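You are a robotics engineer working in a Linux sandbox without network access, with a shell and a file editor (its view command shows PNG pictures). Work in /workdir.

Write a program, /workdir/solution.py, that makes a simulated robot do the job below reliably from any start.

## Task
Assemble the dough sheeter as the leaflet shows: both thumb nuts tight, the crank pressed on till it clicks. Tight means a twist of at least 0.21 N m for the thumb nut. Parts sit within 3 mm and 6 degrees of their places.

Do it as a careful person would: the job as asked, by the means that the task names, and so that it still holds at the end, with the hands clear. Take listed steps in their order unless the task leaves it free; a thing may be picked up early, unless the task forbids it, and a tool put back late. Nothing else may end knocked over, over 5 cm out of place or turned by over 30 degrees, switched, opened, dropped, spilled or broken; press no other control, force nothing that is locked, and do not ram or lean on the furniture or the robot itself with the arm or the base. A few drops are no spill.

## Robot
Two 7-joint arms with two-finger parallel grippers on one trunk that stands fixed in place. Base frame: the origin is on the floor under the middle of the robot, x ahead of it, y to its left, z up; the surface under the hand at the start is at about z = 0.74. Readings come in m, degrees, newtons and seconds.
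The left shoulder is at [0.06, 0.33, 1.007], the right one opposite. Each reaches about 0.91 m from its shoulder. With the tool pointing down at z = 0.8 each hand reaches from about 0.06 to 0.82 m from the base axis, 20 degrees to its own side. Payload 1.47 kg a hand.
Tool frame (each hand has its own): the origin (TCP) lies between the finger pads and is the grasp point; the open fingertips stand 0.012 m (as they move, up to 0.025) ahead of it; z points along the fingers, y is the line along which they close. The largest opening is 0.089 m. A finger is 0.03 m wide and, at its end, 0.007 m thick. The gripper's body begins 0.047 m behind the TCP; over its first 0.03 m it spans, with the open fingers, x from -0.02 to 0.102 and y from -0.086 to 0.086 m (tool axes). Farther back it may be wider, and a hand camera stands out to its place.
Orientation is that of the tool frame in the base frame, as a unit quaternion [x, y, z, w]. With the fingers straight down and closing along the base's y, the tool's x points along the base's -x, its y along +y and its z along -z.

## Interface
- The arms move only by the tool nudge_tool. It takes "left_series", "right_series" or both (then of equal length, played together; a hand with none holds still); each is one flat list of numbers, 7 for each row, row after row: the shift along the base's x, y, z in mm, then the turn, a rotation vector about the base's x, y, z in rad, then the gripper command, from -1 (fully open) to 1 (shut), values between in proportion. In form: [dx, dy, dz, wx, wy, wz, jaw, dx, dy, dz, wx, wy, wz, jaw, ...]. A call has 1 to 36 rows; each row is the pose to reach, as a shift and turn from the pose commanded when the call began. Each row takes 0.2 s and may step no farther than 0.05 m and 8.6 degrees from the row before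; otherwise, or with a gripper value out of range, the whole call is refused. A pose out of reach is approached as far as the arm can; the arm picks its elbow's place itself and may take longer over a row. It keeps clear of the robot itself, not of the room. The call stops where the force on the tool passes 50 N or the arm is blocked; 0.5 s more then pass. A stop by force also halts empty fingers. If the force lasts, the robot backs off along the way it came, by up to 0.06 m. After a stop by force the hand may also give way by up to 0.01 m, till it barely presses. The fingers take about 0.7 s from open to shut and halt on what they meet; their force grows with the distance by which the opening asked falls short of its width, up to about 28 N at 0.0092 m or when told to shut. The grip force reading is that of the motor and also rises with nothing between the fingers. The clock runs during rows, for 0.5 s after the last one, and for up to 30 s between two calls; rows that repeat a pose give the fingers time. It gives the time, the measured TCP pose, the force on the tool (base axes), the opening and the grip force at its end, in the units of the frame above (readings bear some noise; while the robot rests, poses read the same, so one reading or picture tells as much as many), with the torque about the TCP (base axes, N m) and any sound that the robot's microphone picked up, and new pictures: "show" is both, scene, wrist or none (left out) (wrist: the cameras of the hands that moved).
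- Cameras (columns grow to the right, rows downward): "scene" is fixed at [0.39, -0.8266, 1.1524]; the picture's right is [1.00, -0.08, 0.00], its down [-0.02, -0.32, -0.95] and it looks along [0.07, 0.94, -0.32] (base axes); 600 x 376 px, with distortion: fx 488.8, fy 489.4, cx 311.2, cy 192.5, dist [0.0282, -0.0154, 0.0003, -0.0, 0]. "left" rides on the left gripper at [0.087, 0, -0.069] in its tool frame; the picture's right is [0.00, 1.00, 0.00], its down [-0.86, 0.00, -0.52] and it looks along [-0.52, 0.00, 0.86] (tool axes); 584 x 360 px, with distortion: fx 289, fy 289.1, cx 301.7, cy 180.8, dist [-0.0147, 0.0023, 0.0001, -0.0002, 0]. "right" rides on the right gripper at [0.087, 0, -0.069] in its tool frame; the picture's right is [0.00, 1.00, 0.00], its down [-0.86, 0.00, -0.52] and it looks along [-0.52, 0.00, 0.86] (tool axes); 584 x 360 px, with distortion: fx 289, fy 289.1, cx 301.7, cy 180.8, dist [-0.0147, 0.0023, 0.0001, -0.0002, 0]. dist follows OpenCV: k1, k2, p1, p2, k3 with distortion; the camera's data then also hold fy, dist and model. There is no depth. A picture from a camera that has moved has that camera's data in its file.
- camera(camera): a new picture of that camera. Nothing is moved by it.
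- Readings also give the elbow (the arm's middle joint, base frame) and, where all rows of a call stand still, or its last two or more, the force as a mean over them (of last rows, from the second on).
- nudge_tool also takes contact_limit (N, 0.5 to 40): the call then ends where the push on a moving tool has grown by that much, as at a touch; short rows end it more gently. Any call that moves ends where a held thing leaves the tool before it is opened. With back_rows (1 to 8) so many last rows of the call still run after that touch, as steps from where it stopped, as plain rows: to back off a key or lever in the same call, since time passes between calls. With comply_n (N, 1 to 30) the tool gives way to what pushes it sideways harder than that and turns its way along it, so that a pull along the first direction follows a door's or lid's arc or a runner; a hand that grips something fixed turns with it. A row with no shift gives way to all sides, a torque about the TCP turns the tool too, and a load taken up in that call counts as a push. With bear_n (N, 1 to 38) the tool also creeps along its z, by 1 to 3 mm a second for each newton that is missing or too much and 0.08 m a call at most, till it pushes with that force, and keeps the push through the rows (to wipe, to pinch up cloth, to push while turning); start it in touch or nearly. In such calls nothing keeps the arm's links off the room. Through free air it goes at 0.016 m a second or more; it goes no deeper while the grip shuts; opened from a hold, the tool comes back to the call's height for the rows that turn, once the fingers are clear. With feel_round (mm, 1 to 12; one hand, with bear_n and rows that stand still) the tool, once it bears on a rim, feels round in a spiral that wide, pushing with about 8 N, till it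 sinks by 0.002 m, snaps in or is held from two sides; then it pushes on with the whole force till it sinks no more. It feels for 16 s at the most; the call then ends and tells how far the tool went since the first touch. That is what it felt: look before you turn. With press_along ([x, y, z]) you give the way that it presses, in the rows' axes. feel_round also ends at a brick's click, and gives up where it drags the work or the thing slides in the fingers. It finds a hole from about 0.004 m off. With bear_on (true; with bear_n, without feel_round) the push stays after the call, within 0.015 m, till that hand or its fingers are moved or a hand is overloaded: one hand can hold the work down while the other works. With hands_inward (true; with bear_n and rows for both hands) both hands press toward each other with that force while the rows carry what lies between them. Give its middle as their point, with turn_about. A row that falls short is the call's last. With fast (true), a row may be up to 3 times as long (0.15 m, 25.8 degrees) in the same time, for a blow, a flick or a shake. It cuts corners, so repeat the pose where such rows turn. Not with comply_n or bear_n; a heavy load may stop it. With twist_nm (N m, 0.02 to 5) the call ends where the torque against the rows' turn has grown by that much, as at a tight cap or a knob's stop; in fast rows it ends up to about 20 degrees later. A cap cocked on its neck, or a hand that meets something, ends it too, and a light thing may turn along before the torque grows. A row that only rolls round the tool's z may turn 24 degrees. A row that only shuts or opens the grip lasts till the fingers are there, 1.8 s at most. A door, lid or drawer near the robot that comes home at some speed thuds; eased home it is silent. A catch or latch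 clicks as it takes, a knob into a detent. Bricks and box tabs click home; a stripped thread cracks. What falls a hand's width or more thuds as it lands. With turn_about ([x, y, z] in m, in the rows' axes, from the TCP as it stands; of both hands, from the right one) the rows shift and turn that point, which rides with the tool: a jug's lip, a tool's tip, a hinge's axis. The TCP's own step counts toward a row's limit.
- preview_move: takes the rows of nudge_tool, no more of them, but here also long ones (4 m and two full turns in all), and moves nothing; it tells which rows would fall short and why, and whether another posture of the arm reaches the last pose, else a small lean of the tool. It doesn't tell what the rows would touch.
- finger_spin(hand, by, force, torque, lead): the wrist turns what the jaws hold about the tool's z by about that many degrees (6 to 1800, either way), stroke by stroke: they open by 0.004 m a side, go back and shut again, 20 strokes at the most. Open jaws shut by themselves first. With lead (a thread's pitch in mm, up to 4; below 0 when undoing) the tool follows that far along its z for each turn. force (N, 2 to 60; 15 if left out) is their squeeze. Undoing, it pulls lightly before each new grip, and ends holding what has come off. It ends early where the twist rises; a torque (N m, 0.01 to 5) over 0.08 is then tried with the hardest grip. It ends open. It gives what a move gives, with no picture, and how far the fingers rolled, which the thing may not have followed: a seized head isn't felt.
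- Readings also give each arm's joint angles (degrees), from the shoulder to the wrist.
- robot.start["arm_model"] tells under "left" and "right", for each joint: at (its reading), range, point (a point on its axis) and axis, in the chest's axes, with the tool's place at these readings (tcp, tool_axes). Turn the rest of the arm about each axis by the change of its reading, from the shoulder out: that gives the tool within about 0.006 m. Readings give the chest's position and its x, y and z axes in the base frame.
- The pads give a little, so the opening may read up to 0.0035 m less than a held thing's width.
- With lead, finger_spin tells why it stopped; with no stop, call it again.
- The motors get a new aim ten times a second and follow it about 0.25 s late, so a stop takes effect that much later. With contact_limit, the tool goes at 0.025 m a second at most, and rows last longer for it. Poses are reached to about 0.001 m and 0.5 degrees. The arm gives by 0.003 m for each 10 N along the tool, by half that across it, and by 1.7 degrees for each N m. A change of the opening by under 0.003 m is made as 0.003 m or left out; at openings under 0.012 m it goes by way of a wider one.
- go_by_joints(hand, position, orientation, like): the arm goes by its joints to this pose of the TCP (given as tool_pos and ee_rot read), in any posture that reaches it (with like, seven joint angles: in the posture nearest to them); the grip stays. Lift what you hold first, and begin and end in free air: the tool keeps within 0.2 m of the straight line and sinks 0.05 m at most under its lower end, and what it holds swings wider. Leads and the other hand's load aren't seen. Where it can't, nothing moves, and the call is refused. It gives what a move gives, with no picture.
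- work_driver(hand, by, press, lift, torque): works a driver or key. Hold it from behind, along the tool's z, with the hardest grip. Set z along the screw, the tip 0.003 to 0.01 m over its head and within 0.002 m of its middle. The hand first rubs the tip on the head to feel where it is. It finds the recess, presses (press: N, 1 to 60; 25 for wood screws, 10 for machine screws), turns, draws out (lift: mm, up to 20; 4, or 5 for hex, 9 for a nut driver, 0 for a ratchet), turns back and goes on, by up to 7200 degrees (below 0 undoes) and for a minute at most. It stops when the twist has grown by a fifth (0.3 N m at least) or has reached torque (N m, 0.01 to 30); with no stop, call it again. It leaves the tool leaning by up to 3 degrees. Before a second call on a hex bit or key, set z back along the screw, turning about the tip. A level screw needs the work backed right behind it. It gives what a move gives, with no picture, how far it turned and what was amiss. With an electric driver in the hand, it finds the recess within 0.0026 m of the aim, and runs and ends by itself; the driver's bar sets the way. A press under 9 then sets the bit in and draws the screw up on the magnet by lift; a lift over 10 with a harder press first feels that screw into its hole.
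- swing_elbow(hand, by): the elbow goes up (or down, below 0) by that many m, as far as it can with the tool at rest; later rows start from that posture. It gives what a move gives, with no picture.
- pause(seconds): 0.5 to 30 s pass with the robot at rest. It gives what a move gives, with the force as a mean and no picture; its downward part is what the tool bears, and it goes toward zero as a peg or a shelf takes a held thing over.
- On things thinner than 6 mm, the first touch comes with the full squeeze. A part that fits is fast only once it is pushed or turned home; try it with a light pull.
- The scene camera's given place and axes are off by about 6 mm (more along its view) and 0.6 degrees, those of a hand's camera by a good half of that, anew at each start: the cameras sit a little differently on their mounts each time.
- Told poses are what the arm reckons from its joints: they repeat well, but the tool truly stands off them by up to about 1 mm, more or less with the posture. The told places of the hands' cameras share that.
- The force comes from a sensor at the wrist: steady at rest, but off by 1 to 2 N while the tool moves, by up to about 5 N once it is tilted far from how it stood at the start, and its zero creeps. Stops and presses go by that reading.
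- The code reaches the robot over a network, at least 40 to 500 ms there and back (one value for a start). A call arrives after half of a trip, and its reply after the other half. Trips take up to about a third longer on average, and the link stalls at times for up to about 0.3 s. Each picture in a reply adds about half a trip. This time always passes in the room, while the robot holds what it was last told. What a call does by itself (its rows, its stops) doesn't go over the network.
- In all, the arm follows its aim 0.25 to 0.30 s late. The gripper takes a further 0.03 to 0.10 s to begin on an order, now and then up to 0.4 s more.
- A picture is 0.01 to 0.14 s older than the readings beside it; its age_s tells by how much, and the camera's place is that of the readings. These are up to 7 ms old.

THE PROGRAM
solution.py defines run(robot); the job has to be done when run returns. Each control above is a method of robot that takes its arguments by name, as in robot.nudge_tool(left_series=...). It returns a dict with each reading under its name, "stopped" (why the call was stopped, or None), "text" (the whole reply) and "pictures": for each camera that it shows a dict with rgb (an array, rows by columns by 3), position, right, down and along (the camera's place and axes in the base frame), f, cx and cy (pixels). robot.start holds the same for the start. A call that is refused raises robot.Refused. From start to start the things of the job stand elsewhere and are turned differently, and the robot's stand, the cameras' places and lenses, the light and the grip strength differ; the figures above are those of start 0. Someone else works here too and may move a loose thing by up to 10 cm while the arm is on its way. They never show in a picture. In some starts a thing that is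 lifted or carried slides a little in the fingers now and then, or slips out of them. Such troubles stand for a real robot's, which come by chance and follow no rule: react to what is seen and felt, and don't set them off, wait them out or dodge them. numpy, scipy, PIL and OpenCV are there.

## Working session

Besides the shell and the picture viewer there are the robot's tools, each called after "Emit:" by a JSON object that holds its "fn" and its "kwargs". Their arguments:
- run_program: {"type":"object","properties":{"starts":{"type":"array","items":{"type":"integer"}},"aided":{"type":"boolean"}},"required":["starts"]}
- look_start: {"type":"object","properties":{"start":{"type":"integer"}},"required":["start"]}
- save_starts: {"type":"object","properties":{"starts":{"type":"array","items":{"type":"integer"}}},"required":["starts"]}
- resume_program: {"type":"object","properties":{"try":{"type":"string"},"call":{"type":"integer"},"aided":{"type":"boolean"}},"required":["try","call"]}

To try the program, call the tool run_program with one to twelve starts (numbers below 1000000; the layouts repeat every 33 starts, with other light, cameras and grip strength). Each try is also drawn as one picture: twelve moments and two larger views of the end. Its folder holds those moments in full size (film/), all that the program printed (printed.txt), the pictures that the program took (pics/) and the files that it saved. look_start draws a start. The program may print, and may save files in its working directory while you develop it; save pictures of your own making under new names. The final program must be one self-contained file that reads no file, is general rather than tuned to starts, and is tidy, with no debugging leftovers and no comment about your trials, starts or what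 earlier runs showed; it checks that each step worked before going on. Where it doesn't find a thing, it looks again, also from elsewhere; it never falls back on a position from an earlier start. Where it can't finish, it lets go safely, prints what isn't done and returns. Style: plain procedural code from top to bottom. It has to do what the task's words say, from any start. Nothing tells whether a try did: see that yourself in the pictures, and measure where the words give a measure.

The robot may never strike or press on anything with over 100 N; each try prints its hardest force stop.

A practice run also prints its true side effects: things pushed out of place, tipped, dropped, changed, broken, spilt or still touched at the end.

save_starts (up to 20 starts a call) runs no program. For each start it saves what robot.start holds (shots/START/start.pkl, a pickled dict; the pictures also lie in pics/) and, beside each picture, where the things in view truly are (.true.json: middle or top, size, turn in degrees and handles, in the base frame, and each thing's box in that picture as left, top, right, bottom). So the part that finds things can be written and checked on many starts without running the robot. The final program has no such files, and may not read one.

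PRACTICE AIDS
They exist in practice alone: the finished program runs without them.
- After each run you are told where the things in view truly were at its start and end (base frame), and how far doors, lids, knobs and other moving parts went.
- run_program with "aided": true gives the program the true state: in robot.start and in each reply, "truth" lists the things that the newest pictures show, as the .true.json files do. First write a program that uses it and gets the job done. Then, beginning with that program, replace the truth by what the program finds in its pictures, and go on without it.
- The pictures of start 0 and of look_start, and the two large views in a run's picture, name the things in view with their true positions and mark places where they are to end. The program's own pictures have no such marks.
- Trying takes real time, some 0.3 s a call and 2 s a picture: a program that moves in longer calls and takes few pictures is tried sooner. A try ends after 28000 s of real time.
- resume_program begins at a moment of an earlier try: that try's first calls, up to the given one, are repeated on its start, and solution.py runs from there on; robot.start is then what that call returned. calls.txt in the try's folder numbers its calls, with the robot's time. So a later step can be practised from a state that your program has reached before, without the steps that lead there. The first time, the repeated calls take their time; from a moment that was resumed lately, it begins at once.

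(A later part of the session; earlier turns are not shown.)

```bash
cd /workdir; ls; ls dev; cat runs/007_start15/log.txt
```

```text
dev
pics
runs
shots
solution.py
start0
tmp
arm.py
build.py
bundle.py
e1.py
e2.py
e3.py
e4.py
explib.py
fit.py
g1.py
geo.py
mont.py
parts.py
shapes0.py
t1.py
t2.py
t3.py
tools.py
x1.py
x2.py
right mount [ 2.69  1.42 -1.7   0.22  0.26  0.04] frame [ 0.82 -1.13 -0.48 -0.04  0.03  0.05]
left mount [-1.29  1.   -5.92  0.06  0.14  0.04] frame [ 0.68 -0.48 -0.35 -0.03 -0.01  0.1 ]
pre bottom bearing [ 1.78 -0.5  -0.69  0.08  0.07  0.13] 0.55
down left pos [320.7 424.6 783.1] off [-0.1   0.13 -0.16] F [0.4 0.1 0. ] Tq [-0.01  0.04  0.01] w 36.7 None []
shut left pos [320.8 424.7 783.2] off [-0.    0.23 -0.06] F [ 0.5  0.2 -0.1] Tq [-0.01  0.    0.01] w 22.6 None []
lift left pos [320.2 424.4 823.2] off [-0.6  -0.07 -0.06] F [ 0.  -0.1 -0.7] Tq [ 0.01 -0.01 -0.01] w 22.6 None []
hover left pos [475.3 -55.5 916. ] off [-0.35 -0.06 -0.48] F [ 0.2  0.  -0.5] Tq [-0.01  0.02  0.01] w 22.6 None []
inhand bottom bearing [ 0.46 -0.45  0.14 -0.2   0.06 -0.04] 0.58
frame [ 0.34 -0.01 -0.04 -0.12 -0.02  0.12] 0.43
in left pos [476.2 -56.2 854.6] off [ 0.49 -0.38 -0.16] F [ 0.3  0.2 -0.5] Tq [-0.02  0.04  0.  ] w 22.6 None []
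  left [ 0.49 -0.38 32.34  0.12  0.27 -0.04]
open left pos [476.1 -56.2 854.8] off [ 0.39 -0.38  0.04] F [0.  0.2 0.3] Tq [-0.04  0.01  0.01] w 29.6 None []
out left pos [475.9 -55.9 959.6] off [ 0.19 -0.08  0.34] F [0.1 0.3 0.1] Tq [-0.04  0.02  0.  ] w 29.6 None []
pre bottom bearing [ 0.95 -0.56 -0.57  0.02 -0.01 -0.05] 0.56
down left pos [408.5 181.7 782.7] off [-0.44  0.26 -0.68] F [-0.1  0.1  0.1] Tq [-0.03 -0.02  0.  ] w 36.7 None []
shut left pos [408.7 181.5 782.9] off [-0.24  0.06 -0.48] F [ 0.2 -0.2  0.4] Tq [ 0.   -0.03  0.  ] w 22.6 None []
lift left pos [409.1 181.2 823. ] off [ 0.16 -0.24 -0.38] F [ 0.2  0.1 -0.9] Tq [-0.02  0.01  0.  ] w 22.6 None []
hover left pos [452.9 136.8 984.6] off [0. 0. 0.] F [ 0.5  0.2 -0.2] Tq [-0.04  0.07  0.  ] w 0.0 stopped in row 14 (left hand): the held thing left the tool; the commanded pose is now the measured one ['heard: thud', 'stopped in row 14 (left hand): the held thing left the tool; the commanded pose is now the measured one']
inhand bottom bearing [ 0.32 -0.01  0.28  0.11 -0.65 -0.16] 0.02
frame [ 0.51  0.36 -0.03 -0.01  0.12  0.08] 0.47
in left pos [476.  114.4 900.6] off [0. 0. 0.] F [0.4 0.4 0.4] Tq [-0.05  0.03  0.  ] w 0.0 stopped in row 5 (left hand): the force on the tool changed by as much as was asked; the commanded pose now lies on the row's line, as far along as the tool got ["stopped in row 5 (left hand): the force on the tool changed by as much as was asked; the commanded pose now lies on the row's line, as far along as the tool got"]
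  left [ 6.800e-01 -7.000e-02  7.898e+01 -6.000e-02  1.800e-01 -1.900e-01]
open left pos [475.9 114.4 900.5] off [-0.1  0.  -0.1] F [ 0.5  0.3 -0.2] Tq [-0.04  0.07  0.  ] w 30.0 None []
out left pos [ 475.2  114.5 1005.3] off [-0.8  0.1  0.2] F [0.4 0.3 0.2] Tq [-0.04  0.05 -0.01] w 30.0 None []
pre white roller [ 1.35  0.76  0.46  0.05 -0.    0.01] 0.5
down left pos [494.7 291.5 795.3] off [-0.66  0.75 -0.4 ] F [0.3 0.3 0.2] Tq [-0.05  0.04  0.  ] w 49.9 None []
shut left pos [494.5 291.4 795.4] off [-0.86  0.65 -0.3 ] F [-0.1  0.3  0.2] Tq [-0.16  0.03 -0.07] w 35.1 None []
lift left pos [495.2 290.8 835.9] off [0. 0. 0.] F [0.1 0.  0.3] Tq [ 0.    0.02 -0.01] w 0.0 stopped in row 6 (left hand): the held thing left the tool; the commanded pose is now the measured one ['stopped in row 6 (left hand): the held thing left the tool; the commanded pose is now the measured one']
hover left pos [475.   10.1 905.5] off [-0.04 -0.2  -0.02] F [0.3 0.3 0.2] Tq [-0.05  0.04  0.01] w 0.0 None []
inhand white roller [ 0.19 -0.28 -1.3  -0.05  1.32 -0.1 ] 0.14
frame [ 0.16  0.23  0.02 -0.01  0.09  0.06] 0.56
in left pos [475.1  10.6 818.7] off [-0.49 -0.11 -0.49] F [0.1 0.  0.4] Tq [-0.01  0.02  0.  ] w 0.0 None []
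  left [-0.49 -0.11 -3.49 -0.05 -0.12 -0.06]
open left pos [475.   10.7 818.9] off [-0.59 -0.01 -0.29] F [0.1 0.1 0.3] Tq [-0.02  0.02  0.01] w 42.5 None []
out left pos [475.4  11.  911.9] off [-0.19  0.29  0.21] F [ 0.1  0.5 -0.2] Tq [-0.08  0.02  0.  ] w 42.9 None []
pre middle bearing [ 0.24  0.47 -0.31 -0.15 -0.1   0.21] 0.61
down left pos [314.5 245.8 801.5] off [-0.69  0.25 -0.14] F [0.5 0.2 0.3] Tq [-0.02  0.07  0.01] w 36.3 None []
shut left pos [314.5 245.8 801.7] off [-0.69  0.25  0.06] F [0.7 0.1 0.8] Tq [-0.02  0.07  0.01] w 23.0 None []
lift left pos [314.5 245.6 841.7] off [-0.69  0.05  0.06] F [ 0.4  0.3 -0.2] Tq [-0.06  0.05  0.  ] w 23.0 None []
hover left pos [476.5 -55.2 934.6] off [-0.03  0.08  0.1 ] F [ 0.1  0.1 -0.2] Tq [-0.02  0.    0.01] w 23.0 None []
inhand middle bearing [ 1.39 -0.66  0.   -0.02  0.05 -0.8 ] 0.53
frame [ 0.12 -0.08  0.12 -0.18 -0.04  0.06] 0.48
in left pos [475.2 -55.9 859.7] off [0. 0. 0.] F [0.3 0.1 0.5] Tq [-0.02  0.01  0.01] w 23.0 stopped in row 16 (left hand): the force on the tool changed by as much as was asked; the commanded pose now lies on the row's line, as far along as the tool got ["stopped in row 16 (left hand): the force on the tool changed by as much as was asked; the commanded pose now lies on the row's line, as far along as the tool got"]
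  left [-0.09 -0.2   1.32  0.15 -0.1  -0.03]
open left pos [475.2 -55.8 859.7] off [0.  0.1 0. ] F [0.1 0.2 0.2] Tq [-0.02  0.02  0.02] w 29.6 None []
out left pos [475.1 -56.  946.8] off [-0.1 -0.1  0.6] F [0.  0.  0.3] Tq [0.   0.01 0.  ] w 29.6 None []
pre middle bearing [ 1.93 -0.72  0.06  0.06  0.16  0.21] 0.63
down left pos [303.5 359.6 801.9] off [-0.51  0.35 -0.1 ] F [0.3 0.4 0.2] Tq [-0.06  0.05  0.  ] w 36.3 None []
shut left pos [303.5 359.6 802. ] off [-0.51  0.35 -0.  ] F [0.1 0.3 0.4] Tq [-0.07  0.06  0.  ] w 22.6 None []
lift left pos [304.2 359.6 842.1] off [0.19 0.35 0.1 ] F [ 0.   0.1 -0.3] Tq [-0.01 -0.01  0.  ] w 22.6 None []
hover left pos [474.5 113.9 934.5] off [-0.42 -0.46  0.05] F [ 0.1 -0.3  0. ] Tq [ 0.04  0.01 -0.01] w 22.6 None []
inhand middle bearing [ 0.52 -0.53  0.43  0.13 -0.12  0.03] 0.49
frame [ 0.94  0.46  0.75  0.03  0.   -0.  ] 0.44
in left pos [475.7 114.5 856.3] off [0.42 0.2  0.12] F [ 0.   0.  -0.2] Tq [ 0.    0.   -0.01] w 22.6 None []
  left [ 0.42  0.2  -2.88 -0.07  0.18 -0.02]
open left pos [475.6 114.5 856.2] off [0.32 0.2  0.02] F [0.1 0.  0.1] Tq [-0.01  0.02  0.  ] w 29.6 None []
out left pos [475.  114.3 942.9] off [-0.28 -0.    0.22] F [0.  0.1 0.4] Tq [-0.03  0.01 -0.01] w 29.6 None []
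pre steel roller [ 0.95  0.54 -0.39 -0.1  -0.01 -0.1 ] 0.3
down left pos [564.8 290.5 794.8] off [-0.12 -0.07 -0.11] F [0.3 0.1 0.2] Tq [-0.03  0.05 -0.01] w 49.9 None []
shut left pos [564.4 290.7 794.8] off [-0.52  0.13 -0.11] F [0.6 0.1 0.3] Tq [0.09 0.03 0.09] w 35.1 None []
lift left pos [564.9 291.  835.4] off [-0.02  0.43  0.49] F [ 0.1  0.  -3.9] Tq [-0.09  0.01 -0.01] w 35.1 None []
hover left pos [474.9   9.7 906. ] off [-0.68  0.2   0.18] F [ 0.   0.1 -3.8] Tq [-0.1   0.01  0.  ] w 35.1 None []
inhand steel roller [ 0.41  0.7  -1.61  0.01  1.48 -0.47] 0.41
frame [-0.15  0.18  0.    0.01  0.08  0.06] 0.53
in left pos [475.2   9.9 864.5] off [0. 0. 0.] F [ 0.6  1.2 -3.5] Tq [-0.15  0.    0.01] w 35.1 stopped in row 9 (left hand): the force on the tool changed by as much as was asked; the commanded pose now lies on the row's line, as far along as the tool got ["stopped in row 9 (left hand): the force on the tool changed by as much as was asked; the commanded pose now lies on the row's line, as far along as the tool got"]
  left [0.46 0.25 2.27 0.02 0.03 0.36]
open left pos [475.    9.7 864.4] off [-0.2 -0.2 -0.1] F [ 0.6  0.  -0.1] Tq [-0.02  0.09  0.  ] w 42.9 None []
out left pos [474.4  10.2 916.6] off [-0.8  0.3 -0.4] F [0.4 0.4 0.4] Tq [-0.05  0.05 -0.01] w 42.9 None []
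pre top bearing [ 1.63  0.17 -1.15 -0.05 -0.02 -0.02] 0.57
down left pos [498.  444.1 787.2] off [-0.63 -0.09 -0.09] F [0.5 0.1 0.3] Tq [-0.02  0.06  0.  ] w 36.7 None []
shut left pos [497.9 444.1 787. ] off [-0.73 -0.09 -0.29] F [0.4 0.1 0.3] Tq [-0.01  0.05  0.  ] w 22.6 None []
lift left pos [497.5 444.  826.7] off [-1.13 -0.19 -0.59] F [0.3 0.3 0.2] Tq [-0.03  0.04 -0.02] w 22.6 None []
hover left pos [474.7 -55.6 919.8] off [-0.51  0.02 -0.74] F [0.3 0.2 0. ] Tq [-0.03  0.04 -0.01] w 22.6 None []
inhand top bearing [ 0.07  0.14  0.13  0.2  -0.02 -0.78] 0.24
frame [ 0.32 -0.05  0.25 -0.17 -0.05  0.03] 0.46
in left pos [475.1 -55.3 892.7] off [0. 0. 0.] F [0.3 0.4 0.9] Tq [-0.06  0.06 -0.01] w 22.6 stopped in row 8 (left hand): the force on the tool changed by as much as was asked; the commanded pose now lies on the row's line, as far along as the tool got ["stopped in row 8 (left hand): the force on the tool changed by as much as was asked; the commanded pose now lies on the row's line, as far along as the tool got"]
  left [-0.27 -0.25  8.03 -0.22 -0.26 -0.31]
open left pos [475.  -55.3 892.7] off [-0.1  0.   0. ] F [0.3 0.3 0.2] Tq [-0.05  0.05  0.  ] w 29.6 None []
out left pos [475.2 -54.8 938.8] off [ 0.1  0.5 -0.4] F [ 0.3  0.2 -0.2] Tq [-0.03  0.05 -0.01] w 29.6 None []
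pre top bearing [ 1.3  -0.56 -0.78  0.08 -0.02  0.74] 0.59
down left pos [424.9 373.8 787. ] off [-0.39  0.39 -0.66] F [0.3 0.2 0.3] Tq [-0.04  0.05  0.  ] w 36.3 None []
shut left pos [424.6 373.8 787.1] off [-0.69  0.39 -0.56] F [0.1 0.4 0.2] Tq [-0.07  0.02 -0.01] w 23.0 None []
lift left pos [424.5 373.9 827.3] off [-0.79  0.49 -0.36] F [ 0.2  0.2 -0.3] Tq [-0.02  0.02 -0.02] w 23.0 None []
hover left pos [474.7 114.7 919.1] off [-0.81  0.67 -0.8 ] F [0.4 0.2 0.1] Tq [-0.04  0.05 -0.01] w 23.0 None []
inhand top bearing [1.48 0.   0.67 0.85 0.03 0.43] 0.41
frame [ 0.94  0.25  0.53 -0.02 -0.02  0.03] 0.44
in left pos [474.9 114.8 881.8] off [0.   0.15 0.22] F [0.1 0.4 0. ] Tq [-0.08  0.04 -0.01] w 23.0 None []
  left [ 0.    0.15 -2.78  0.15  0.33 -0.03]
open left pos [474.9 114.8 881.8] off [0.   0.15 0.22] F [0.3 0.4 0.1] Tq [-0.07  0.05  0.  ] w 29.6 None []
out left pos [474.2 114.8 928. ] off [-0.7   0.15 -0.08] F [0.  0.3 0.1] Tq [-0.04 -0.01  0.  ] w 29.6 None []
```

```bash
cd /workdir/dev; cat geo.py parts.py
```

```text
import cv2
import numpy as np
from scipy.optimize import least_squares
from scipy.spatial import ConvexHull, cKDTree
from scipy.spatial.transform import Rotation

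# ----------------------------------------------------------------------------------------------------------------
# Poses (4 x 4 matrices, lengths in mm)
# ----------------------------------------------------------------------------------------------------------------

X, Y, Z = np.eye(3)


def pose(place=(0, 0, 0), turn=np.eye(3)):
    T = np.eye(4)
    T[:3, :3], T[:3, 3] = turn, place
    return T


def rot(axis, degrees):
    return Rotation.from_rotvec(unit(axis) * np.radians(degrees)).as_matrix()


def unit(v):
    v = np.asarray(v, float)
    return v / np.maximum(np.linalg.norm(v, axis=-1, keepdims=True), 1e-12)


def inverse(T):
    return pose(-T[:3, :3].T @ T[:3, 3], T[:3, :3].T)


def apply(T, points):
    return np.asarray(points, float) @ T[:3, :3].T + T[:3, 3]


def shifted(T, by):
    return pose(T[:3, 3] + by, T[:3, :3])


def rotvec(turn):
    return Rotation.from_matrix(turn).as_rotvec()


def twisted(T, twist):
    """T shifted by twist[:3] and turned about its own origin by the rotation vector twist[3:]."""
    return pose(T[:3, 3] + twist[:3], Rotation.from_rotvec(twist[3:]).as_matrix() @ T[:3, :3])


def twist_between(A, B):
    return np.r_[B[:3, 3] - A[:3, 3], rotvec(B[:3, :3] @ A[:3, :3].T)]


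def apart(A, B):
    """Distance in mm and angle in degrees between two poses."""
    twist = twist_between(A, B)
    return np.linalg.norm(twist[:3]), np.degrees(np.linalg.norm(twist[3:]))


def swing(a, b):
    """The shortest turn that takes direction a to direction b."""
    a, b = unit(a), unit(b)
    axis = np.cross(a, b)
    if np.linalg.norm(axis) < 1e-8:
        axis = np.cross(a, X if abs(a[0]) < 0.9 else Y)
    return rot(axis, np.degrees(np.arccos(np.clip(a @ b, -1, 1))))


# ----------------------------------------------------------------------------------------------------------------
# Shapes: unions of convex pieces, with points along their edges for fitting them to pictures
# ----------------------------------------------------------------------------------------------------------------

def box(xs, ys, zs):
    return np.array([(x, y, z) for x in xs for y in ys for z in zs], float)


def circle(radius, z, at=(0, 0), sides=32):
    a = (np.arange(sides) + 0.5) * 2 * np.pi / sides
    return np.c_[at[0] + radius * np.cos(a), at[1] + radius * np.sin(a), np.full(sides, z)]


def lathe(profile, at=(0, 0), sides=32):
    return np.vstack([circle(radius, z, at, sides) for radius, z in profile])


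def rectangle(half_x, half_y, z, at=(0, 0)):
    return np.array([(at[0] + i * half_x, at[1] + j * half_y, z) for i, j in ((1, 1), (-1, 1), (-1, -1), (1, -1))])


def along_line(a, b, step):
    count = max(1, round(np.linalg.norm(b - a) / step))
    return a + np.outer((np.arange(count) + 0.5) / count, b - a)


def depth_outside(shape, points):
    """How far points (in the shape's axes) lie outside it; negative inside."""
    heights = points @ shape["planes"][:, :3].T + shape["planes"][:, 3]
    return np.maximum.reduceat(heights, shape["starts"], axis=1).min(axis=1)


def make_shape(pieces, marks=(), step=2.0):
    """pieces: corner points of convex solids; marks: (closed outline, normal) of rims that lie in a face."""
    planes, starts, edges = [], [], []
    for piece in pieces:
        hull = ConvexHull(piece)
        starts.append(len(planes))
        planes += list(np.unique(hull.equations.round(5) + 0.0, axis=0))
        for i, others in enumerate(hull.neighbors):
            for k, j in enumerate(others):
                n, m = hull.equations[i, :3], hull.equations[j, :3]
                if i < j and n @ m < 0.99999:
                    a, b = piece[np.delete(hull.simplices[i], k)]
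                    edges += [(p, unit(b - a), n, m) for p in along_line(a, b, step)]
    shape = {"planes": np.array(planes), "starts": np.array(starts)}
    edges = np.array(edges)
    point, way, n = edges[:, 0], edges[:, 1], edges[:, 2]
    angles = (np.arange(36) + 0.5) * np.pi / 18
    filled = np.mean([depth_outside(shape, point + 0.2 * (np.cos(a) * n + np.sin(a) * np.cross(way, n))) < 1e-4
                      for a in angles], axis=0)
    rounded = (edges[:, 2] * edges[:, 3]).sum(axis=1) > 0.92
    keep = np.where(rounded, filled < 0.52, (abs(filled - 0.5) > 0.1) & (filled < 0.9))
    twins = cKDTree(point).query_pairs(0.05, output_type="ndarray")
    keep[twins[keep[twins[:, 0]], 1]] = False
    edges, rounded = edges[keep], rounded[keep]
    for outline, normal in marks:
        rim = [(p, unit(b - a), normal, normal) for a, b in zip(outline, np.roll(outline, 1, axis=0))
               for p in along_line(a, b, step)]
        edges, rounded = np.concatenate([edges, rim]), np.r_[rounded, np.zeros(len(rim), bool)]
    corners = np.vstack(pieces)
    corners = corners[ConvexHull(corners).vertices]
    shape.update(edges=edges, rounded=rounded, corners=corners, pieces=pieces,
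                 radius=np.linalg.norm(corners, axis=1).max())
    return shape


def ray_hits(shape, eye, points):
    """For the rays from eye to points (shape's axes): the share of the way at which each enters each piece."""
    planes, starts = shape["planes"].astype(np.float32), shape["starts"]
    at_eye = (planes[:, :3] @ eye + planes[:, 3] + 0.08).astype(np.float32)
    fall = (eye - points).astype(np.float32) @ planes[:, :3].T
    share = at_eye / np.where(abs(fall) < 1e-6, np.float32(1e-6), fall)
    enter = np.maximum.reduceat(np.where(fall > -1e-6, share, -np.inf), starts, axis=1)
    leave = np.minimum.reduceat(np.where(fall > -1e-6, np.inf, share), starts, axis=1)
    return np.where((enter < leave) & (leave > 0), enter, np.inf)


def hidden(eye, points, bodies):
    """Which points are covered, seen from eye, by the bodies (pairs of shape and pose)."""
    covered = np.zeros(len(points), bool)
    ways = unit(points - eye)
    for shape, T in bodies:
        centre = T[:3, 3] - eye
        near = ~covered & (centre @ centre - (ways @ centre) ** 2 < shape["radius"] ** 2)
        if near.any():
            back = inverse(T)
            covered[near] = ray_hits(shape, apply(back, eye), apply(back, points[near])).min(axis=1) < 1
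    return covered


# ----------------------------------------------------------------------------------------------------------------
# Pictures and the fitting of shapes to their edges
# ----------------------------------------------------------------------------------------------------------------

def make_view(picture):
    """A picture freed of its distortion, with its camera's told pose."""
    K = np.array([[picture["f"], 0, picture["cx"]], [0, picture.get("fy", picture["f"]), picture["cy"]], [0, 0, 1]])
    height, width = picture["rgb"].shape[:2]
    maps = cv2.initUndistortRectifyMap(K, np.array(picture.get("dist", np.zeros(5)), float), None, K,
                                       (width, height), cv2.CV_32FC1)
    image = cv2.remap(picture["rgb"].astype(np.float32), *maps, cv2.INTER_CUBIC, borderMode=cv2.BORDER_REPLICATE)
    axes = Rotation.from_matrix(np.c_[picture["right"], picture["down"], picture["along"]]).as_matrix()
    return {"image": cv2.GaussianBlur(np.clip(image, 0, 255), (0, 0), 0.6), "K": K,
            "eye": pose(1000 * np.array(picture["position"]), axes)}


def project(view, points):
    local = (points - view["eye"][:3, 3]) @ view["eye"][:3, :3]
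    depth = np.maximum(local[..., 2], 1e-3)
    return local[..., :2] / depth[..., None] * view["K"].diagonal()[:2] + view["K"][:2, 2], depth


def rays(view, pixels):
    flat = (np.asarray(pixels, float) - view["K"][:2, 2]) / view["K"].diagonal()[:2]
    return np.concatenate([flat, np.ones_like(flat[..., :1])], axis=-1) @ view["eye"][:3, :3].T


def on_level(view, pixels, z):
    ways, eye = rays(view, pixels), view["eye"][:3, 3]
    return eye + ways * (z - eye[2]) / np.minimum(ways[..., 2:], -1e-3)


def in_picture(view, pixels, rim=4):
    size = np.array(view["image"].shape[1::-1])
    return ((pixels > rim) & (pixels < size - 1 - rim)).all(axis=-1)


def sample(image, pixels):
    pixels = pixels.astype(np.float32)
    return cv2.remap(image, pixels[..., 0], pixels[..., 1], cv2.INTER_LINEAR, borderMode=cv2.BORDER_REPLICATE)


def seen_edges(view, shape, T, others=()):
    """Indices of the shape's edge points that show in the view."""
    eye, edges = view["eye"][:3, 3], shape["edges"]
    to_eye = apply(inverse(T), eye) - edges[:, 0]
    facing = np.einsum("nk,nfk->nf", to_eye, edges[:, 2:]) > 0
    points = apply(T, edges[:, 0])
    pixels, depth = project(view, points)
    good = np.where(shape["rounded"], facing[:, 0] != facing[:, 1], True) & in_picture(view, pixels) & (depth > 20)
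    good &= abs((unit(to_eye) * edges[:, 1]).sum(axis=1)) < 0.95
    index = np.flatnonzero(good)
    index = index[~hidden(eye, points[index], [(shape, T), *others])]
    if "covered" in view:
        column, row = pixels[index].round().astype(int).T
        index = index[~view["covered"][row, column]]
    return index


def edge_offsets(view, shape, T, index, reach):
    """For edge points: their places, the pixels gained per mm of shift, how far the picture's edge is, its worth."""
    points = apply(T, shape["edges"][index, 0])
    pixels, depth = project(view, points)
    tangent = unit(project(view, points + 0.1 * shape["edges"][index, 1] @ T[:3, :3].T)[0] - pixels)
    normal = tangent[:, ::-1] * (-1, 1)
    steps = np.arange(-np.ceil(reach) - 1.5, np.ceil(reach) + 1.6, 0.5)
    line = pixels[:, None] + steps[:, None] * normal[:, None]
    profile = sum(sample(view["image"], line + side * tangent[:, None]) for side in (-1, 0, 1)) / 3
    slope = np.linalg.norm(profile[:, 2:] - profile[:, :-2], axis=2)
    noise = 1.5 + 0.035 * profile[:, 1:-1].mean(axis=2)
    strength = (slope ** 2 / (slope ** 2 + (2 * noise) ** 2))[:, 1:-1]
    peak = (slope[:, 1:-1] >= slope[:, 2:]) & (slope[:, 1:-1] > slope[:, :-2])
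    merit = peak * strength * np.exp(-(steps[2:-2] / reach) ** 2)
    best, each = merit.argmax(axis=1), np.arange(len(index))
    before, top, after = (slope[each, best + k] for k in range(3))
    offset = steps[best + 2] + 0.25 * (after - before) / np.maximum(2 * top - before - after, 1e-6) * peak[each, best]
    scaled = normal * view["K"].diagonal()[:2]
    flat = (pixels - view["K"][:2, 2]) / view["K"].diagonal()[:2]
    gain = np.c_[scaled, -(scaled * flat).sum(axis=1)] / depth[:, None] @ view["eye"][:3, :3].T
    return points, gain, offset, (peak * strength)[each, best]
from geo import *

# ----------------------------------------------------------------------------------------------------------------
# The kit. Each part's axes are those of the frame once it is mounted: x across the rollers, y along them, z up.
# ----------------------------------------------------------------------------------------------------------------

POST_Y, POST_TOP, SILL, STUD_X, STUD_TOP = 85.0, 123.0, 38.5, 20.5, 147.0
SOCKET_X, SOCKET_TOP, BRIDGE_THICK, BOARD_THICK = 59.5, 69.0, 8.0, 12.0
LYING = rot(X, -90)


def frame_shape():
    pieces, marks = [box((-84.3, 84.3), (-107.5, 107.5), (3, 13.8))], []
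    for side in (-1, 1):
        y, x = POST_Y * side, SOCKET_X * side
        pieces.append(box((-28.2, 28.2), (y - 6.5, y + 6.5), (13.8, SILL)))
        for end in (-1, 1):
            pieces.append(box((12.9 * end, 28.2 * end), (y - 6.5, y + 6.5), (SILL, POST_TOP)))
            pieces.append(np.array([(a * end, y + b, c) for b in (-3.6, 3.6)
                                    for a, c in ((28.2, 13.8), (57.7, 13.8), (28.2, 59))]))
        pieces.append(lathe([(2.8, POST_TOP), (2.8, STUD_TOP - 1.5), (2, STUD_TOP - 0.5)], (STUD_X * side, y), 20))
        pieces.append(box((x - 14.8, x + 14.8), (-26.8, 26.8), (13.8, SOCKET_TOP)))
        marks.append((rectangle(8.8, 20.8, SOCKET_TOP, (x, 0)), Z))
    return make_shape(pieces, marks, 3.5)


def bearing_shape(height, groove_above, groove_below):
    top, pieces = height / 2, []
    angles = np.radians(np.linspace(-90, 90, 9))
    for pair in zip(angles[:-1], angles[1:]):
        pieces.append(np.array([(5.3 * np.sin(a), y, z) for a in pair for y in (-11.5, 11.5) for z in (
            top - 5.3 * groove_above * np.cos(a), 5.3 * groove_below * np.cos(a) - top)]))
    for end in (-1, 1):
        pieces.append(box((5.3 * end, 12 * end), (-11.5, 11.5), (-top, top)))
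        pieces += [box((12 * end, 17 * end), (7.4 * side, 11.5 * side), (-top, top)) for side in (-1, 1)]
    return make_shape(pieces, (), 2.0)


def roller_shape(with_pin):
    profiles = [[(18, -58.8), (18, 58.8)], [(7, -70), (7, 70)], [(4.2, -106 if with_pin else -100), (4.2, 100)]]
    profiles += [[(3, -121.5), (3, -106)]] * with_pin
    return make_shape([lathe(p, sides=40 if p[0][0] > 10 else 20) @ LYING.T for p in profiles], (), 4.0)


def plate_shape():
    walls = [box((-34.8, 34.8), (55.8 * side, 59.7 * side), (4.3, 21.3)) for side in (-1, 1)]
    return make_shape([box((-34.8, 34.8), (-59.7, 59.7), (0, 4.3)), box((-8, 8), (-20, 20), (-14, 0)), *walls], (), 3.5)


def bridge_shape():
    pieces = [box((-23, 23), (-70, 70), (0, BRIDGE_THICK)), lathe([(23, BRIDGE_THICK), (23, 20.8)], sides=40)]
    marks = [(circle(18.7, 20.8, sides=40), Z)]
    for side in (-1, 1):
        pieces.append(box((-29, 29), (70 * side, 100 * side), (0, BRIDGE_THICK)))
        marks.append((circle(3.7, BRIDGE_THICK, (STUD_X * side, POST_Y * side), 16), Z))
    return make_shape(pieces, marks, 3.5)


def nut_shape():
    pieces = [lathe([(13.7, -3.5), (13.7, 8)]), lathe([(8, -8.5), (8, -3.5)], sides=24)]
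    return make_shape(pieces, [(circle(3.2, 8, sides=12), Z), (circle(3.2, -8.5, sides=12), -Z)], 2.5)


def duster_shape():
    return make_shape([lathe([(18, -28.5), (18, 14.7)]), lathe([(18.7, 14.7), (18.7, 23.7), (14.2, 28.2)])], (), 3.5)


def crank_shape():
    """The origin is the mouth of the bore; the arm hangs down."""
    grip = lathe([(8, -70), (11, -66), (11, -27), (8, -23)], (0, 56)) @ LYING.T
    pieces = [lathe([(10.2, -23), (10.2, 0)]) @ LYING.T, box((-7, 7), (-22.4, -14), (-60.5, 0)), grip]
    return make_shape(pieces, [(circle(4.5, 0, sides=12) @ LYING.T, Y)], 2.5)


SHAPES = {
    "frame": frame_shape(), "bottom bearing": bearing_shape(18, 1, 0), "middle bearing": bearing_shape(40, 1, 1),
    "top bearing": bearing_shape(25, 0, 1), "white roller": roller_shape(False), "steel roller": roller_shape(True),
    "feed plate": plate_shape(), "top bridge": bridge_shape(), "thumb nut": nut_shape(),
    "flour duster": duster_shape(), "crank handle": crank_shape(),
}

# ----------------------------------------------------------------------------------------------------------------
# The hand, in tool axes
# ----------------------------------------------------------------------------------------------------------------

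OPEN, PAD_HALF, PAD_LENGTH = 89.0, 15.5, 38.0
CAMERA = pose((87, 0, -69), np.c_[Y, unit((-0.8554, 0, -0.518)), unit((-0.518, 0, 0.8554))])
DOWN = np.diag([-1.0, 1.0, -1.0])


def fingertip(opening):
    """How far the fingertips stand ahead of the TCP."""
    return 55 * np.sqrt(1 - (0.6448 - (OPEN - opening) / 110) ** 2) - 30


def finger_pieces(opening):
    y, tip, pieces = opening / 2, fingertip(opening), []
    for side in (-1, 1):
        pieces.append(box((-PAD_HALF, PAD_HALF), (y * side, (y + 7) * side), (tip - PAD_LENGTH, tip)))
        pieces.append(box((-9, 9), ((y + 6) * side, (y + 13) * side), (tip - 40, tip - 10)))
        pieces.append(np.array([(x, b * side, c) for x in (-14, 14) for b, c in (
            (y + 2, tip - 38), (y + 17, tip - 38), (y + 17, tip - 50), (28, -72), (13, -72))]))
        pieces.append(np.array([(x, b * side, c) for x in (-8, 8) for b, c in (
            (y + 15, tip - 39), (y + 42, tip - 64), (y + 42, tip - 80), (40, -88), (y + 10, tip - 50))]))
    return pieces


BODY_PIECES = [
    np.vstack([rectangle(22, 45, -47), rectangle(33, 50, -90), rectangle(38, 48, -155)]),
    box((-58, -30), (-17, 17), (-120, -82)),
    np.array([(x, y, z) for y in (-13, 13) for x, z in ((98, -65), (112, -85), (90, -99), (72, -78))]),
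    np.array([(x, y, z) for y in (-6, 6) for x, z in ((80, -84), (86, -95), (35, -114), (35, -128))]),
    lathe([(42, -155), (52, -170), (55, -295)], sides=10),
]
```

```bash
cd /workdir/dev; cat arm.py fit.py
```

```text
from parts import *

# ----------------------------------------------------------------------------------------------------------------
# The arms: readings, kinematics and moves
# ----------------------------------------------------------------------------------------------------------------

HANDS = ("left", "right")
arms = {}
world = {}


def note(reply):
    for hand, arm in arms.items():
        arm["tool"] = pose(1000 * np.array(reply[hand + "_tool_pos"]),
                           Rotation.from_quat(reply[hand + "_ee_rot"]).as_matrix())
        arm["opening"] = 1000 * reply[hand + "_grip_width"]
        arm["force"] = np.array(reply[hand + "_force"])
        arm["torque"] = np.array(reply[hand + "_ft_torque"])
        arm["joints"] = np.array(reply[hand + "_joint angles"])
    return reply


def set_up_arms(robot):
    world["robot"] = robot
    chest = pose(1000 * np.array(robot.start["chest position"]), np.array(robot.start["chest axes"]).T)
    for hand in HANDS:
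        model = robot.start["arm_model"][hand]
        tool_axes = Rotation.from_matrix(np.array(model["tool_axes"]).T).as_matrix()
        arms[hand] = {"at": np.array(model["at"]), "range": np.array(model["range"]),
                      "points": apply(chest, 1000 * np.array(model["point"])),
                      "axes": unit(model["axis"]) @ chest[:3, :3].T,
                      "tool at": chest @ pose(1000 * np.array(model["tcp"]), tool_axes),
                      "mount": np.eye(4), "held": None}
    note(robot.start)
    for arm in arms.values():
        arm["aim"], arm["asked"] = arm["tool"], arm["opening"]


def forward(arm, joints):
    """Tool turns and places, and the joints' axes and points, for rows of joint angles."""
    turn, place = np.tile(np.eye(3), (len(joints), 1, 1)), np.zeros((len(joints), 3))
    axes, points = [], []
    for angle, axis, point in zip(np.radians(joints - arm["at"]).T, arm["axes"], arm["points"]):
        axes.append(turn @ axis)
        points.append(turn @ point + place)
        cross = np.cross(np.eye(3), axis)
        turn = turn @ (np.eye(3) + np.sin(angle)[:, None, None] * cross
                       + (1 - np.cos(angle))[:, None, None] * (cross @ cross))
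        place = points[-1] - turn @ point
    return (turn @ arm["tool at"][:3, :3], turn @ arm["tool at"][:3, 3] + place,
            np.stack(axes, axis=1), np.stack(points, axis=1))


def postures(hand, tools):
    """Elbow-up joint angles for tool poses, and their ease: about the degrees left to the nearest limit."""
    arm, tools = arms[hand], np.asarray(tools).reshape(-1, 4, 4)
    wrist = tools[:, :3, 3] - 245 * tools[:, :3, 2] - arm["points"][0]
    joints = np.tile([0.0, 0, 0, 100, 0, 75, 0], (len(tools), 1))
    joints[:, 0] = np.degrees(np.arctan2(wrist[:, 1], wrist[:, 0])) * arm["axes"][0, 2]
    turn, _, axes, _ = forward(arm, joints)
    joints[:, 6] = np.degrees(np.arctan2((np.cross(turn[:, :, 1], tools[:, :3, 1]) * axes[:, 6]).sum(axis=1),
                                         (turn[:, :, 1] * tools[:, :3, 1]).sum(axis=1)))
    for _ in range(22):
        turn, place, axes, points = forward(arm, joints)
        miss = np.c_[(tools[:, :3, 3] - place) / 300, rotvec(tools[:, :3, :3] @ turn.transpose(0, 2, 1))]
        jacobian = np.concatenate([np.cross(axes, place[:, None] - points) / 300, axes], axis=2)
        jacobian[:, 2] = 0
        step = jacobian @ np.linalg.solve(jacobian.transpose(0, 2, 1) @ jacobian + 0.002 * np.eye(6), miss[..., None])
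        joints += np.degrees(step[..., 0] / np.maximum(1, abs(step).max(axis=1) / 0.4))
    joints[:, 6] = (joints[:, 6] + 180) % 360 - 180
    low, high = arm["range"].T.copy()
    low[3], high[3], low[4], high[4], low[5], high[5] = 28, 168, -100, 100, 2, 165
    ease = np.minimum(joints - low, high - joints).min(axis=1)
    return joints, np.where(np.linalg.norm(miss, axis=1) < 0.005, ease, -90)


def line(start, end, step=35.0, turn_step=8.0):
    """Poses in even steps from start (left out) to end."""
    distance, angle = apart(start, end)
    count = int(max(1, np.ceil(distance / step), np.ceil(angle / turn_step)))
    return [twisted(start, twist_between(start, end) * k / count) for k in range(1, count + 1)]


def rows_for(hand, path):
    arm = arms[hand]
    jaw = float(np.clip(1 - 2 * arm["asked"] / OPEN, -1, 1))
    return [float(value) for T in path for value in (*twist_between(arm["aim"], T), jaw)]


def play(hand, path, **options):
    """Sends the hand along a list of poses; returns the last reply, which tells of any stop."""
    arm, first = arms[hand], 0
    while first < len(path):
        part = path[first:first + 36]
        swept = np.cumsum([apart(a, b)[1] for a, b in zip([arm["aim"]] + part, part)])
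        part = part[:np.count_nonzero(swept < 170)]
        reply = note(world["robot"].nudge_tool(**{hand + "_series": rows_for(hand, part)}, **options))
        arm["aim"], first = part[-1], first + len(part)
        if reply["stopped"] or apart(arm["aim"], arm["tool"])[0] > 12:
            arm["aim"] = arm["tool"]
            break
    return reply


def move(hand, to, step=35.0, rest=0, **options):
    return play(hand, line(arms[hand]["aim"], to, step) + [to] * rest, **options)


def set_jaws(hand, opening):
    arms[hand]["asked"] = opening
    return play(hand, [arms[hand]["aim"]] * 2)


def heading(hand, T, last_joint):
    """The direction in which the camera stands off the TCP, in degrees, counting whole turns as the wrist does."""
    arm = arms[hand]
    outward = T[:3, 3] - 245 * T[:3, 2] - arm["points"][0]
    side = swing(T[:3, 2], -Z) @ T[:3, 0]
    rough = np.degrees(np.arctan2(outward[1], outward[0])) - last_joint * arm["axes"][6] @ arm["tool at"][:3, 2]
    return rough + (np.degrees(np.arctan2(side[1], side[0])) - rough + 180) % 360 - 180


def route(hand, start, end, step=35.0):
    """Poses from start to end along which the wrist rolls the way round that its last joint allows."""
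    lean, end_lean = (rotvec(swing(-Z, T[:3, 2])) for T in (start, end))
    level = swing(start[:3, 2], -Z) @ start[:3, :3]
    roll = heading(hand, end, postures(hand, end)[0][0, 6]) - heading(hand, start, arms[hand]["joints"][6])
    shift, turn = end[:3, 3] - start[:3, 3], abs(roll) + np.degrees(np.linalg.norm(end_lean - lean))
    count = int(max(1, np.ceil(np.linalg.norm(shift) / step), np.ceil(turn / 8)))
    return [pose(start[:3, 3] + share * shift,
                 Rotation.from_rotvec(lean + share * (end_lean - lean)).as_matrix() @ rot(Z, share * roll) @ level)
            for share in np.arange(1, count + 1) / count]


def travel(hand, to, height, step=35.0, rest=0):
    """Up to a height, across, and down to the pose."""
    start = arms[hand]["aim"]
    over = [shifted(T, Z * max(0, height - T[2, 3])) for T in (start, to)]
    path = line(start, over[0], step) + route(hand, over[0], over[1], step) + line(over[1], to, step)
    return play(hand, path + [to] * rest)


def look(hand):
    arm = arms[hand]
    view = make_view(world["robot"].camera(camera=hand)["pictures"][hand])
    view.update(hand=hand, told=view["eye"], eye=view["eye"] @ arm["mount"], tool=arm["tool"], opening=arm["opening"])
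    view["covered"] = finger_mask(view)
    return view


def finger_mask(view):
    mask = np.zeros(view["image"].shape[:2], np.uint8)
    for piece in finger_pieces(view["opening"]):
        pixels = np.clip(project(view, apply(view["tool"], piece))[0], -3000, 3000)
        cv2.fillConvexPoly(mask, cv2.convexHull(pixels.round().astype(np.int32)), 1)
    return cv2.dilate(mask, np.ones((7, 7))) > 0
from arm import *

# ----------------------------------------------------------------------------------------------------------------
# Fitting poses to pictures
# ----------------------------------------------------------------------------------------------------------------


def spread(mm, degrees):
    """The weight of a belief in a pose that is good to so many mm and degrees (one figure or one for each axis)."""
    return np.diag(1 / np.r_[np.ones(3) * mm, np.ones(3) * np.radians(degrees)] ** 2)


def edge_terms(view, shape, T, index, reach):
    points, gain, offset, strength = edge_offsets(view, shape, T, index, reach)
    return points, gain, offset, strength / (1 + (2.5 * offset / reach) ** 2) ** 2


def fit(shape, T, views, reaches, belief, others=()):
    """Moves a shape from pose T till its edges lie on those of the views. Returns the pose and the share that do."""
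    start, share = T, 0.0
    for k, reach in enumerate(reaches):
        if k % 2 == 0:
            seen = [(view, index) for view in views if len(index := seen_edges(view, shape, T, others)) > 4]
        if not seen:
            return T, 0.0
        H, b, found = belief.copy(), -belief @ twist_between(start, T), []
        for view, index in seen:
            points, gain, offset, weight = edge_terms(view, shape, T, index, reach)
            J = np.c_[gain, np.cross(points - T[:3, 3], gain)]
            H, b = H + J.T @ (J * weight[:, None]) / reach, b + J.T @ (weight * offset) / reach
            found.append(weight)
        T, share = twisted(T, np.linalg.solve(H, b)), np.concatenate(found).mean()
    return T, share


def calibrate(hand, views, frame):
    """Finds how the hand's camera really sits on its mount, along with the frame's pose, from views of the frame."""
    shape, count = SHAPES["frame"], len(views)
    mount, slips, start = np.zeros(6), np.zeros((count, 6)), frame
    beliefs = [spread((3, 3, 6), 0.5), spread((9, 9, 3), (0.1, 0.1, 5))] + [spread(0.5, 0.08)] * count
    for reach in (14, 12, 10, 8, 6, 5, 4, 3, 2, 2, 1.5, 1.5):
        H, b = np.zeros((12 + 6 * count,) * 2), np.zeros(12 + 6 * count)
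        for k, (belief, value) in enumerate(zip(beliefs, [mount, twist_between(start, frame), *slips])):
            H[6 * k:6 * k + 6, 6 * k:6 * k + 6], b[6 * k:6 * k + 6] = belief, -belief @ value
        for k, view in enumerate(views):
            view["eye"] = twisted(view["told"] @ twisted(np.eye(4), mount), slips[k])
            points, gain, offset, weight = edge_terms(view, shape, frame, seen_edges(view, shape, frame), reach)
            lever, axes = np.cross(points - view["eye"][:3, 3], gain), view["told"][:3, :3]
            J = np.c_[-gain @ axes, -lever @ axes, gain, np.cross(points - frame[:3, 3], gain), -gain, -lever]
            columns = np.r_[:12, 12 + 6 * k:18 + 6 * k]
            H[np.ix_(columns, columns)] += J.T @ (J * weight[:, None]) / reach ** 2
            b[columns] += J.T @ (weight * offset) / reach ** 2
        step = np.linalg.solve(H, b)
        mount, frame, slips = mount + step[:6], twisted(frame, step[6:12]), slips + step[12:].reshape(count, 6)
    arms[hand]["mount"] = twisted(np.eye(4), mount)
    for view in views:
        view["eye"] = view["told"] @ arms[hand]["mount"]
    return frame


def looking_at(target, turn, pitch, distance):
    """The tool pose whose camera looks at a point: turned about z from straight ahead, pitched up from straight down."""
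    axes = rot(Z, turn) @ rot(Y, 31.2 - pitch) @ DOWN
    return pose(target - axes @ (CAMERA[:3, 3] + distance * CAMERA[:3, 2]), axes)
```

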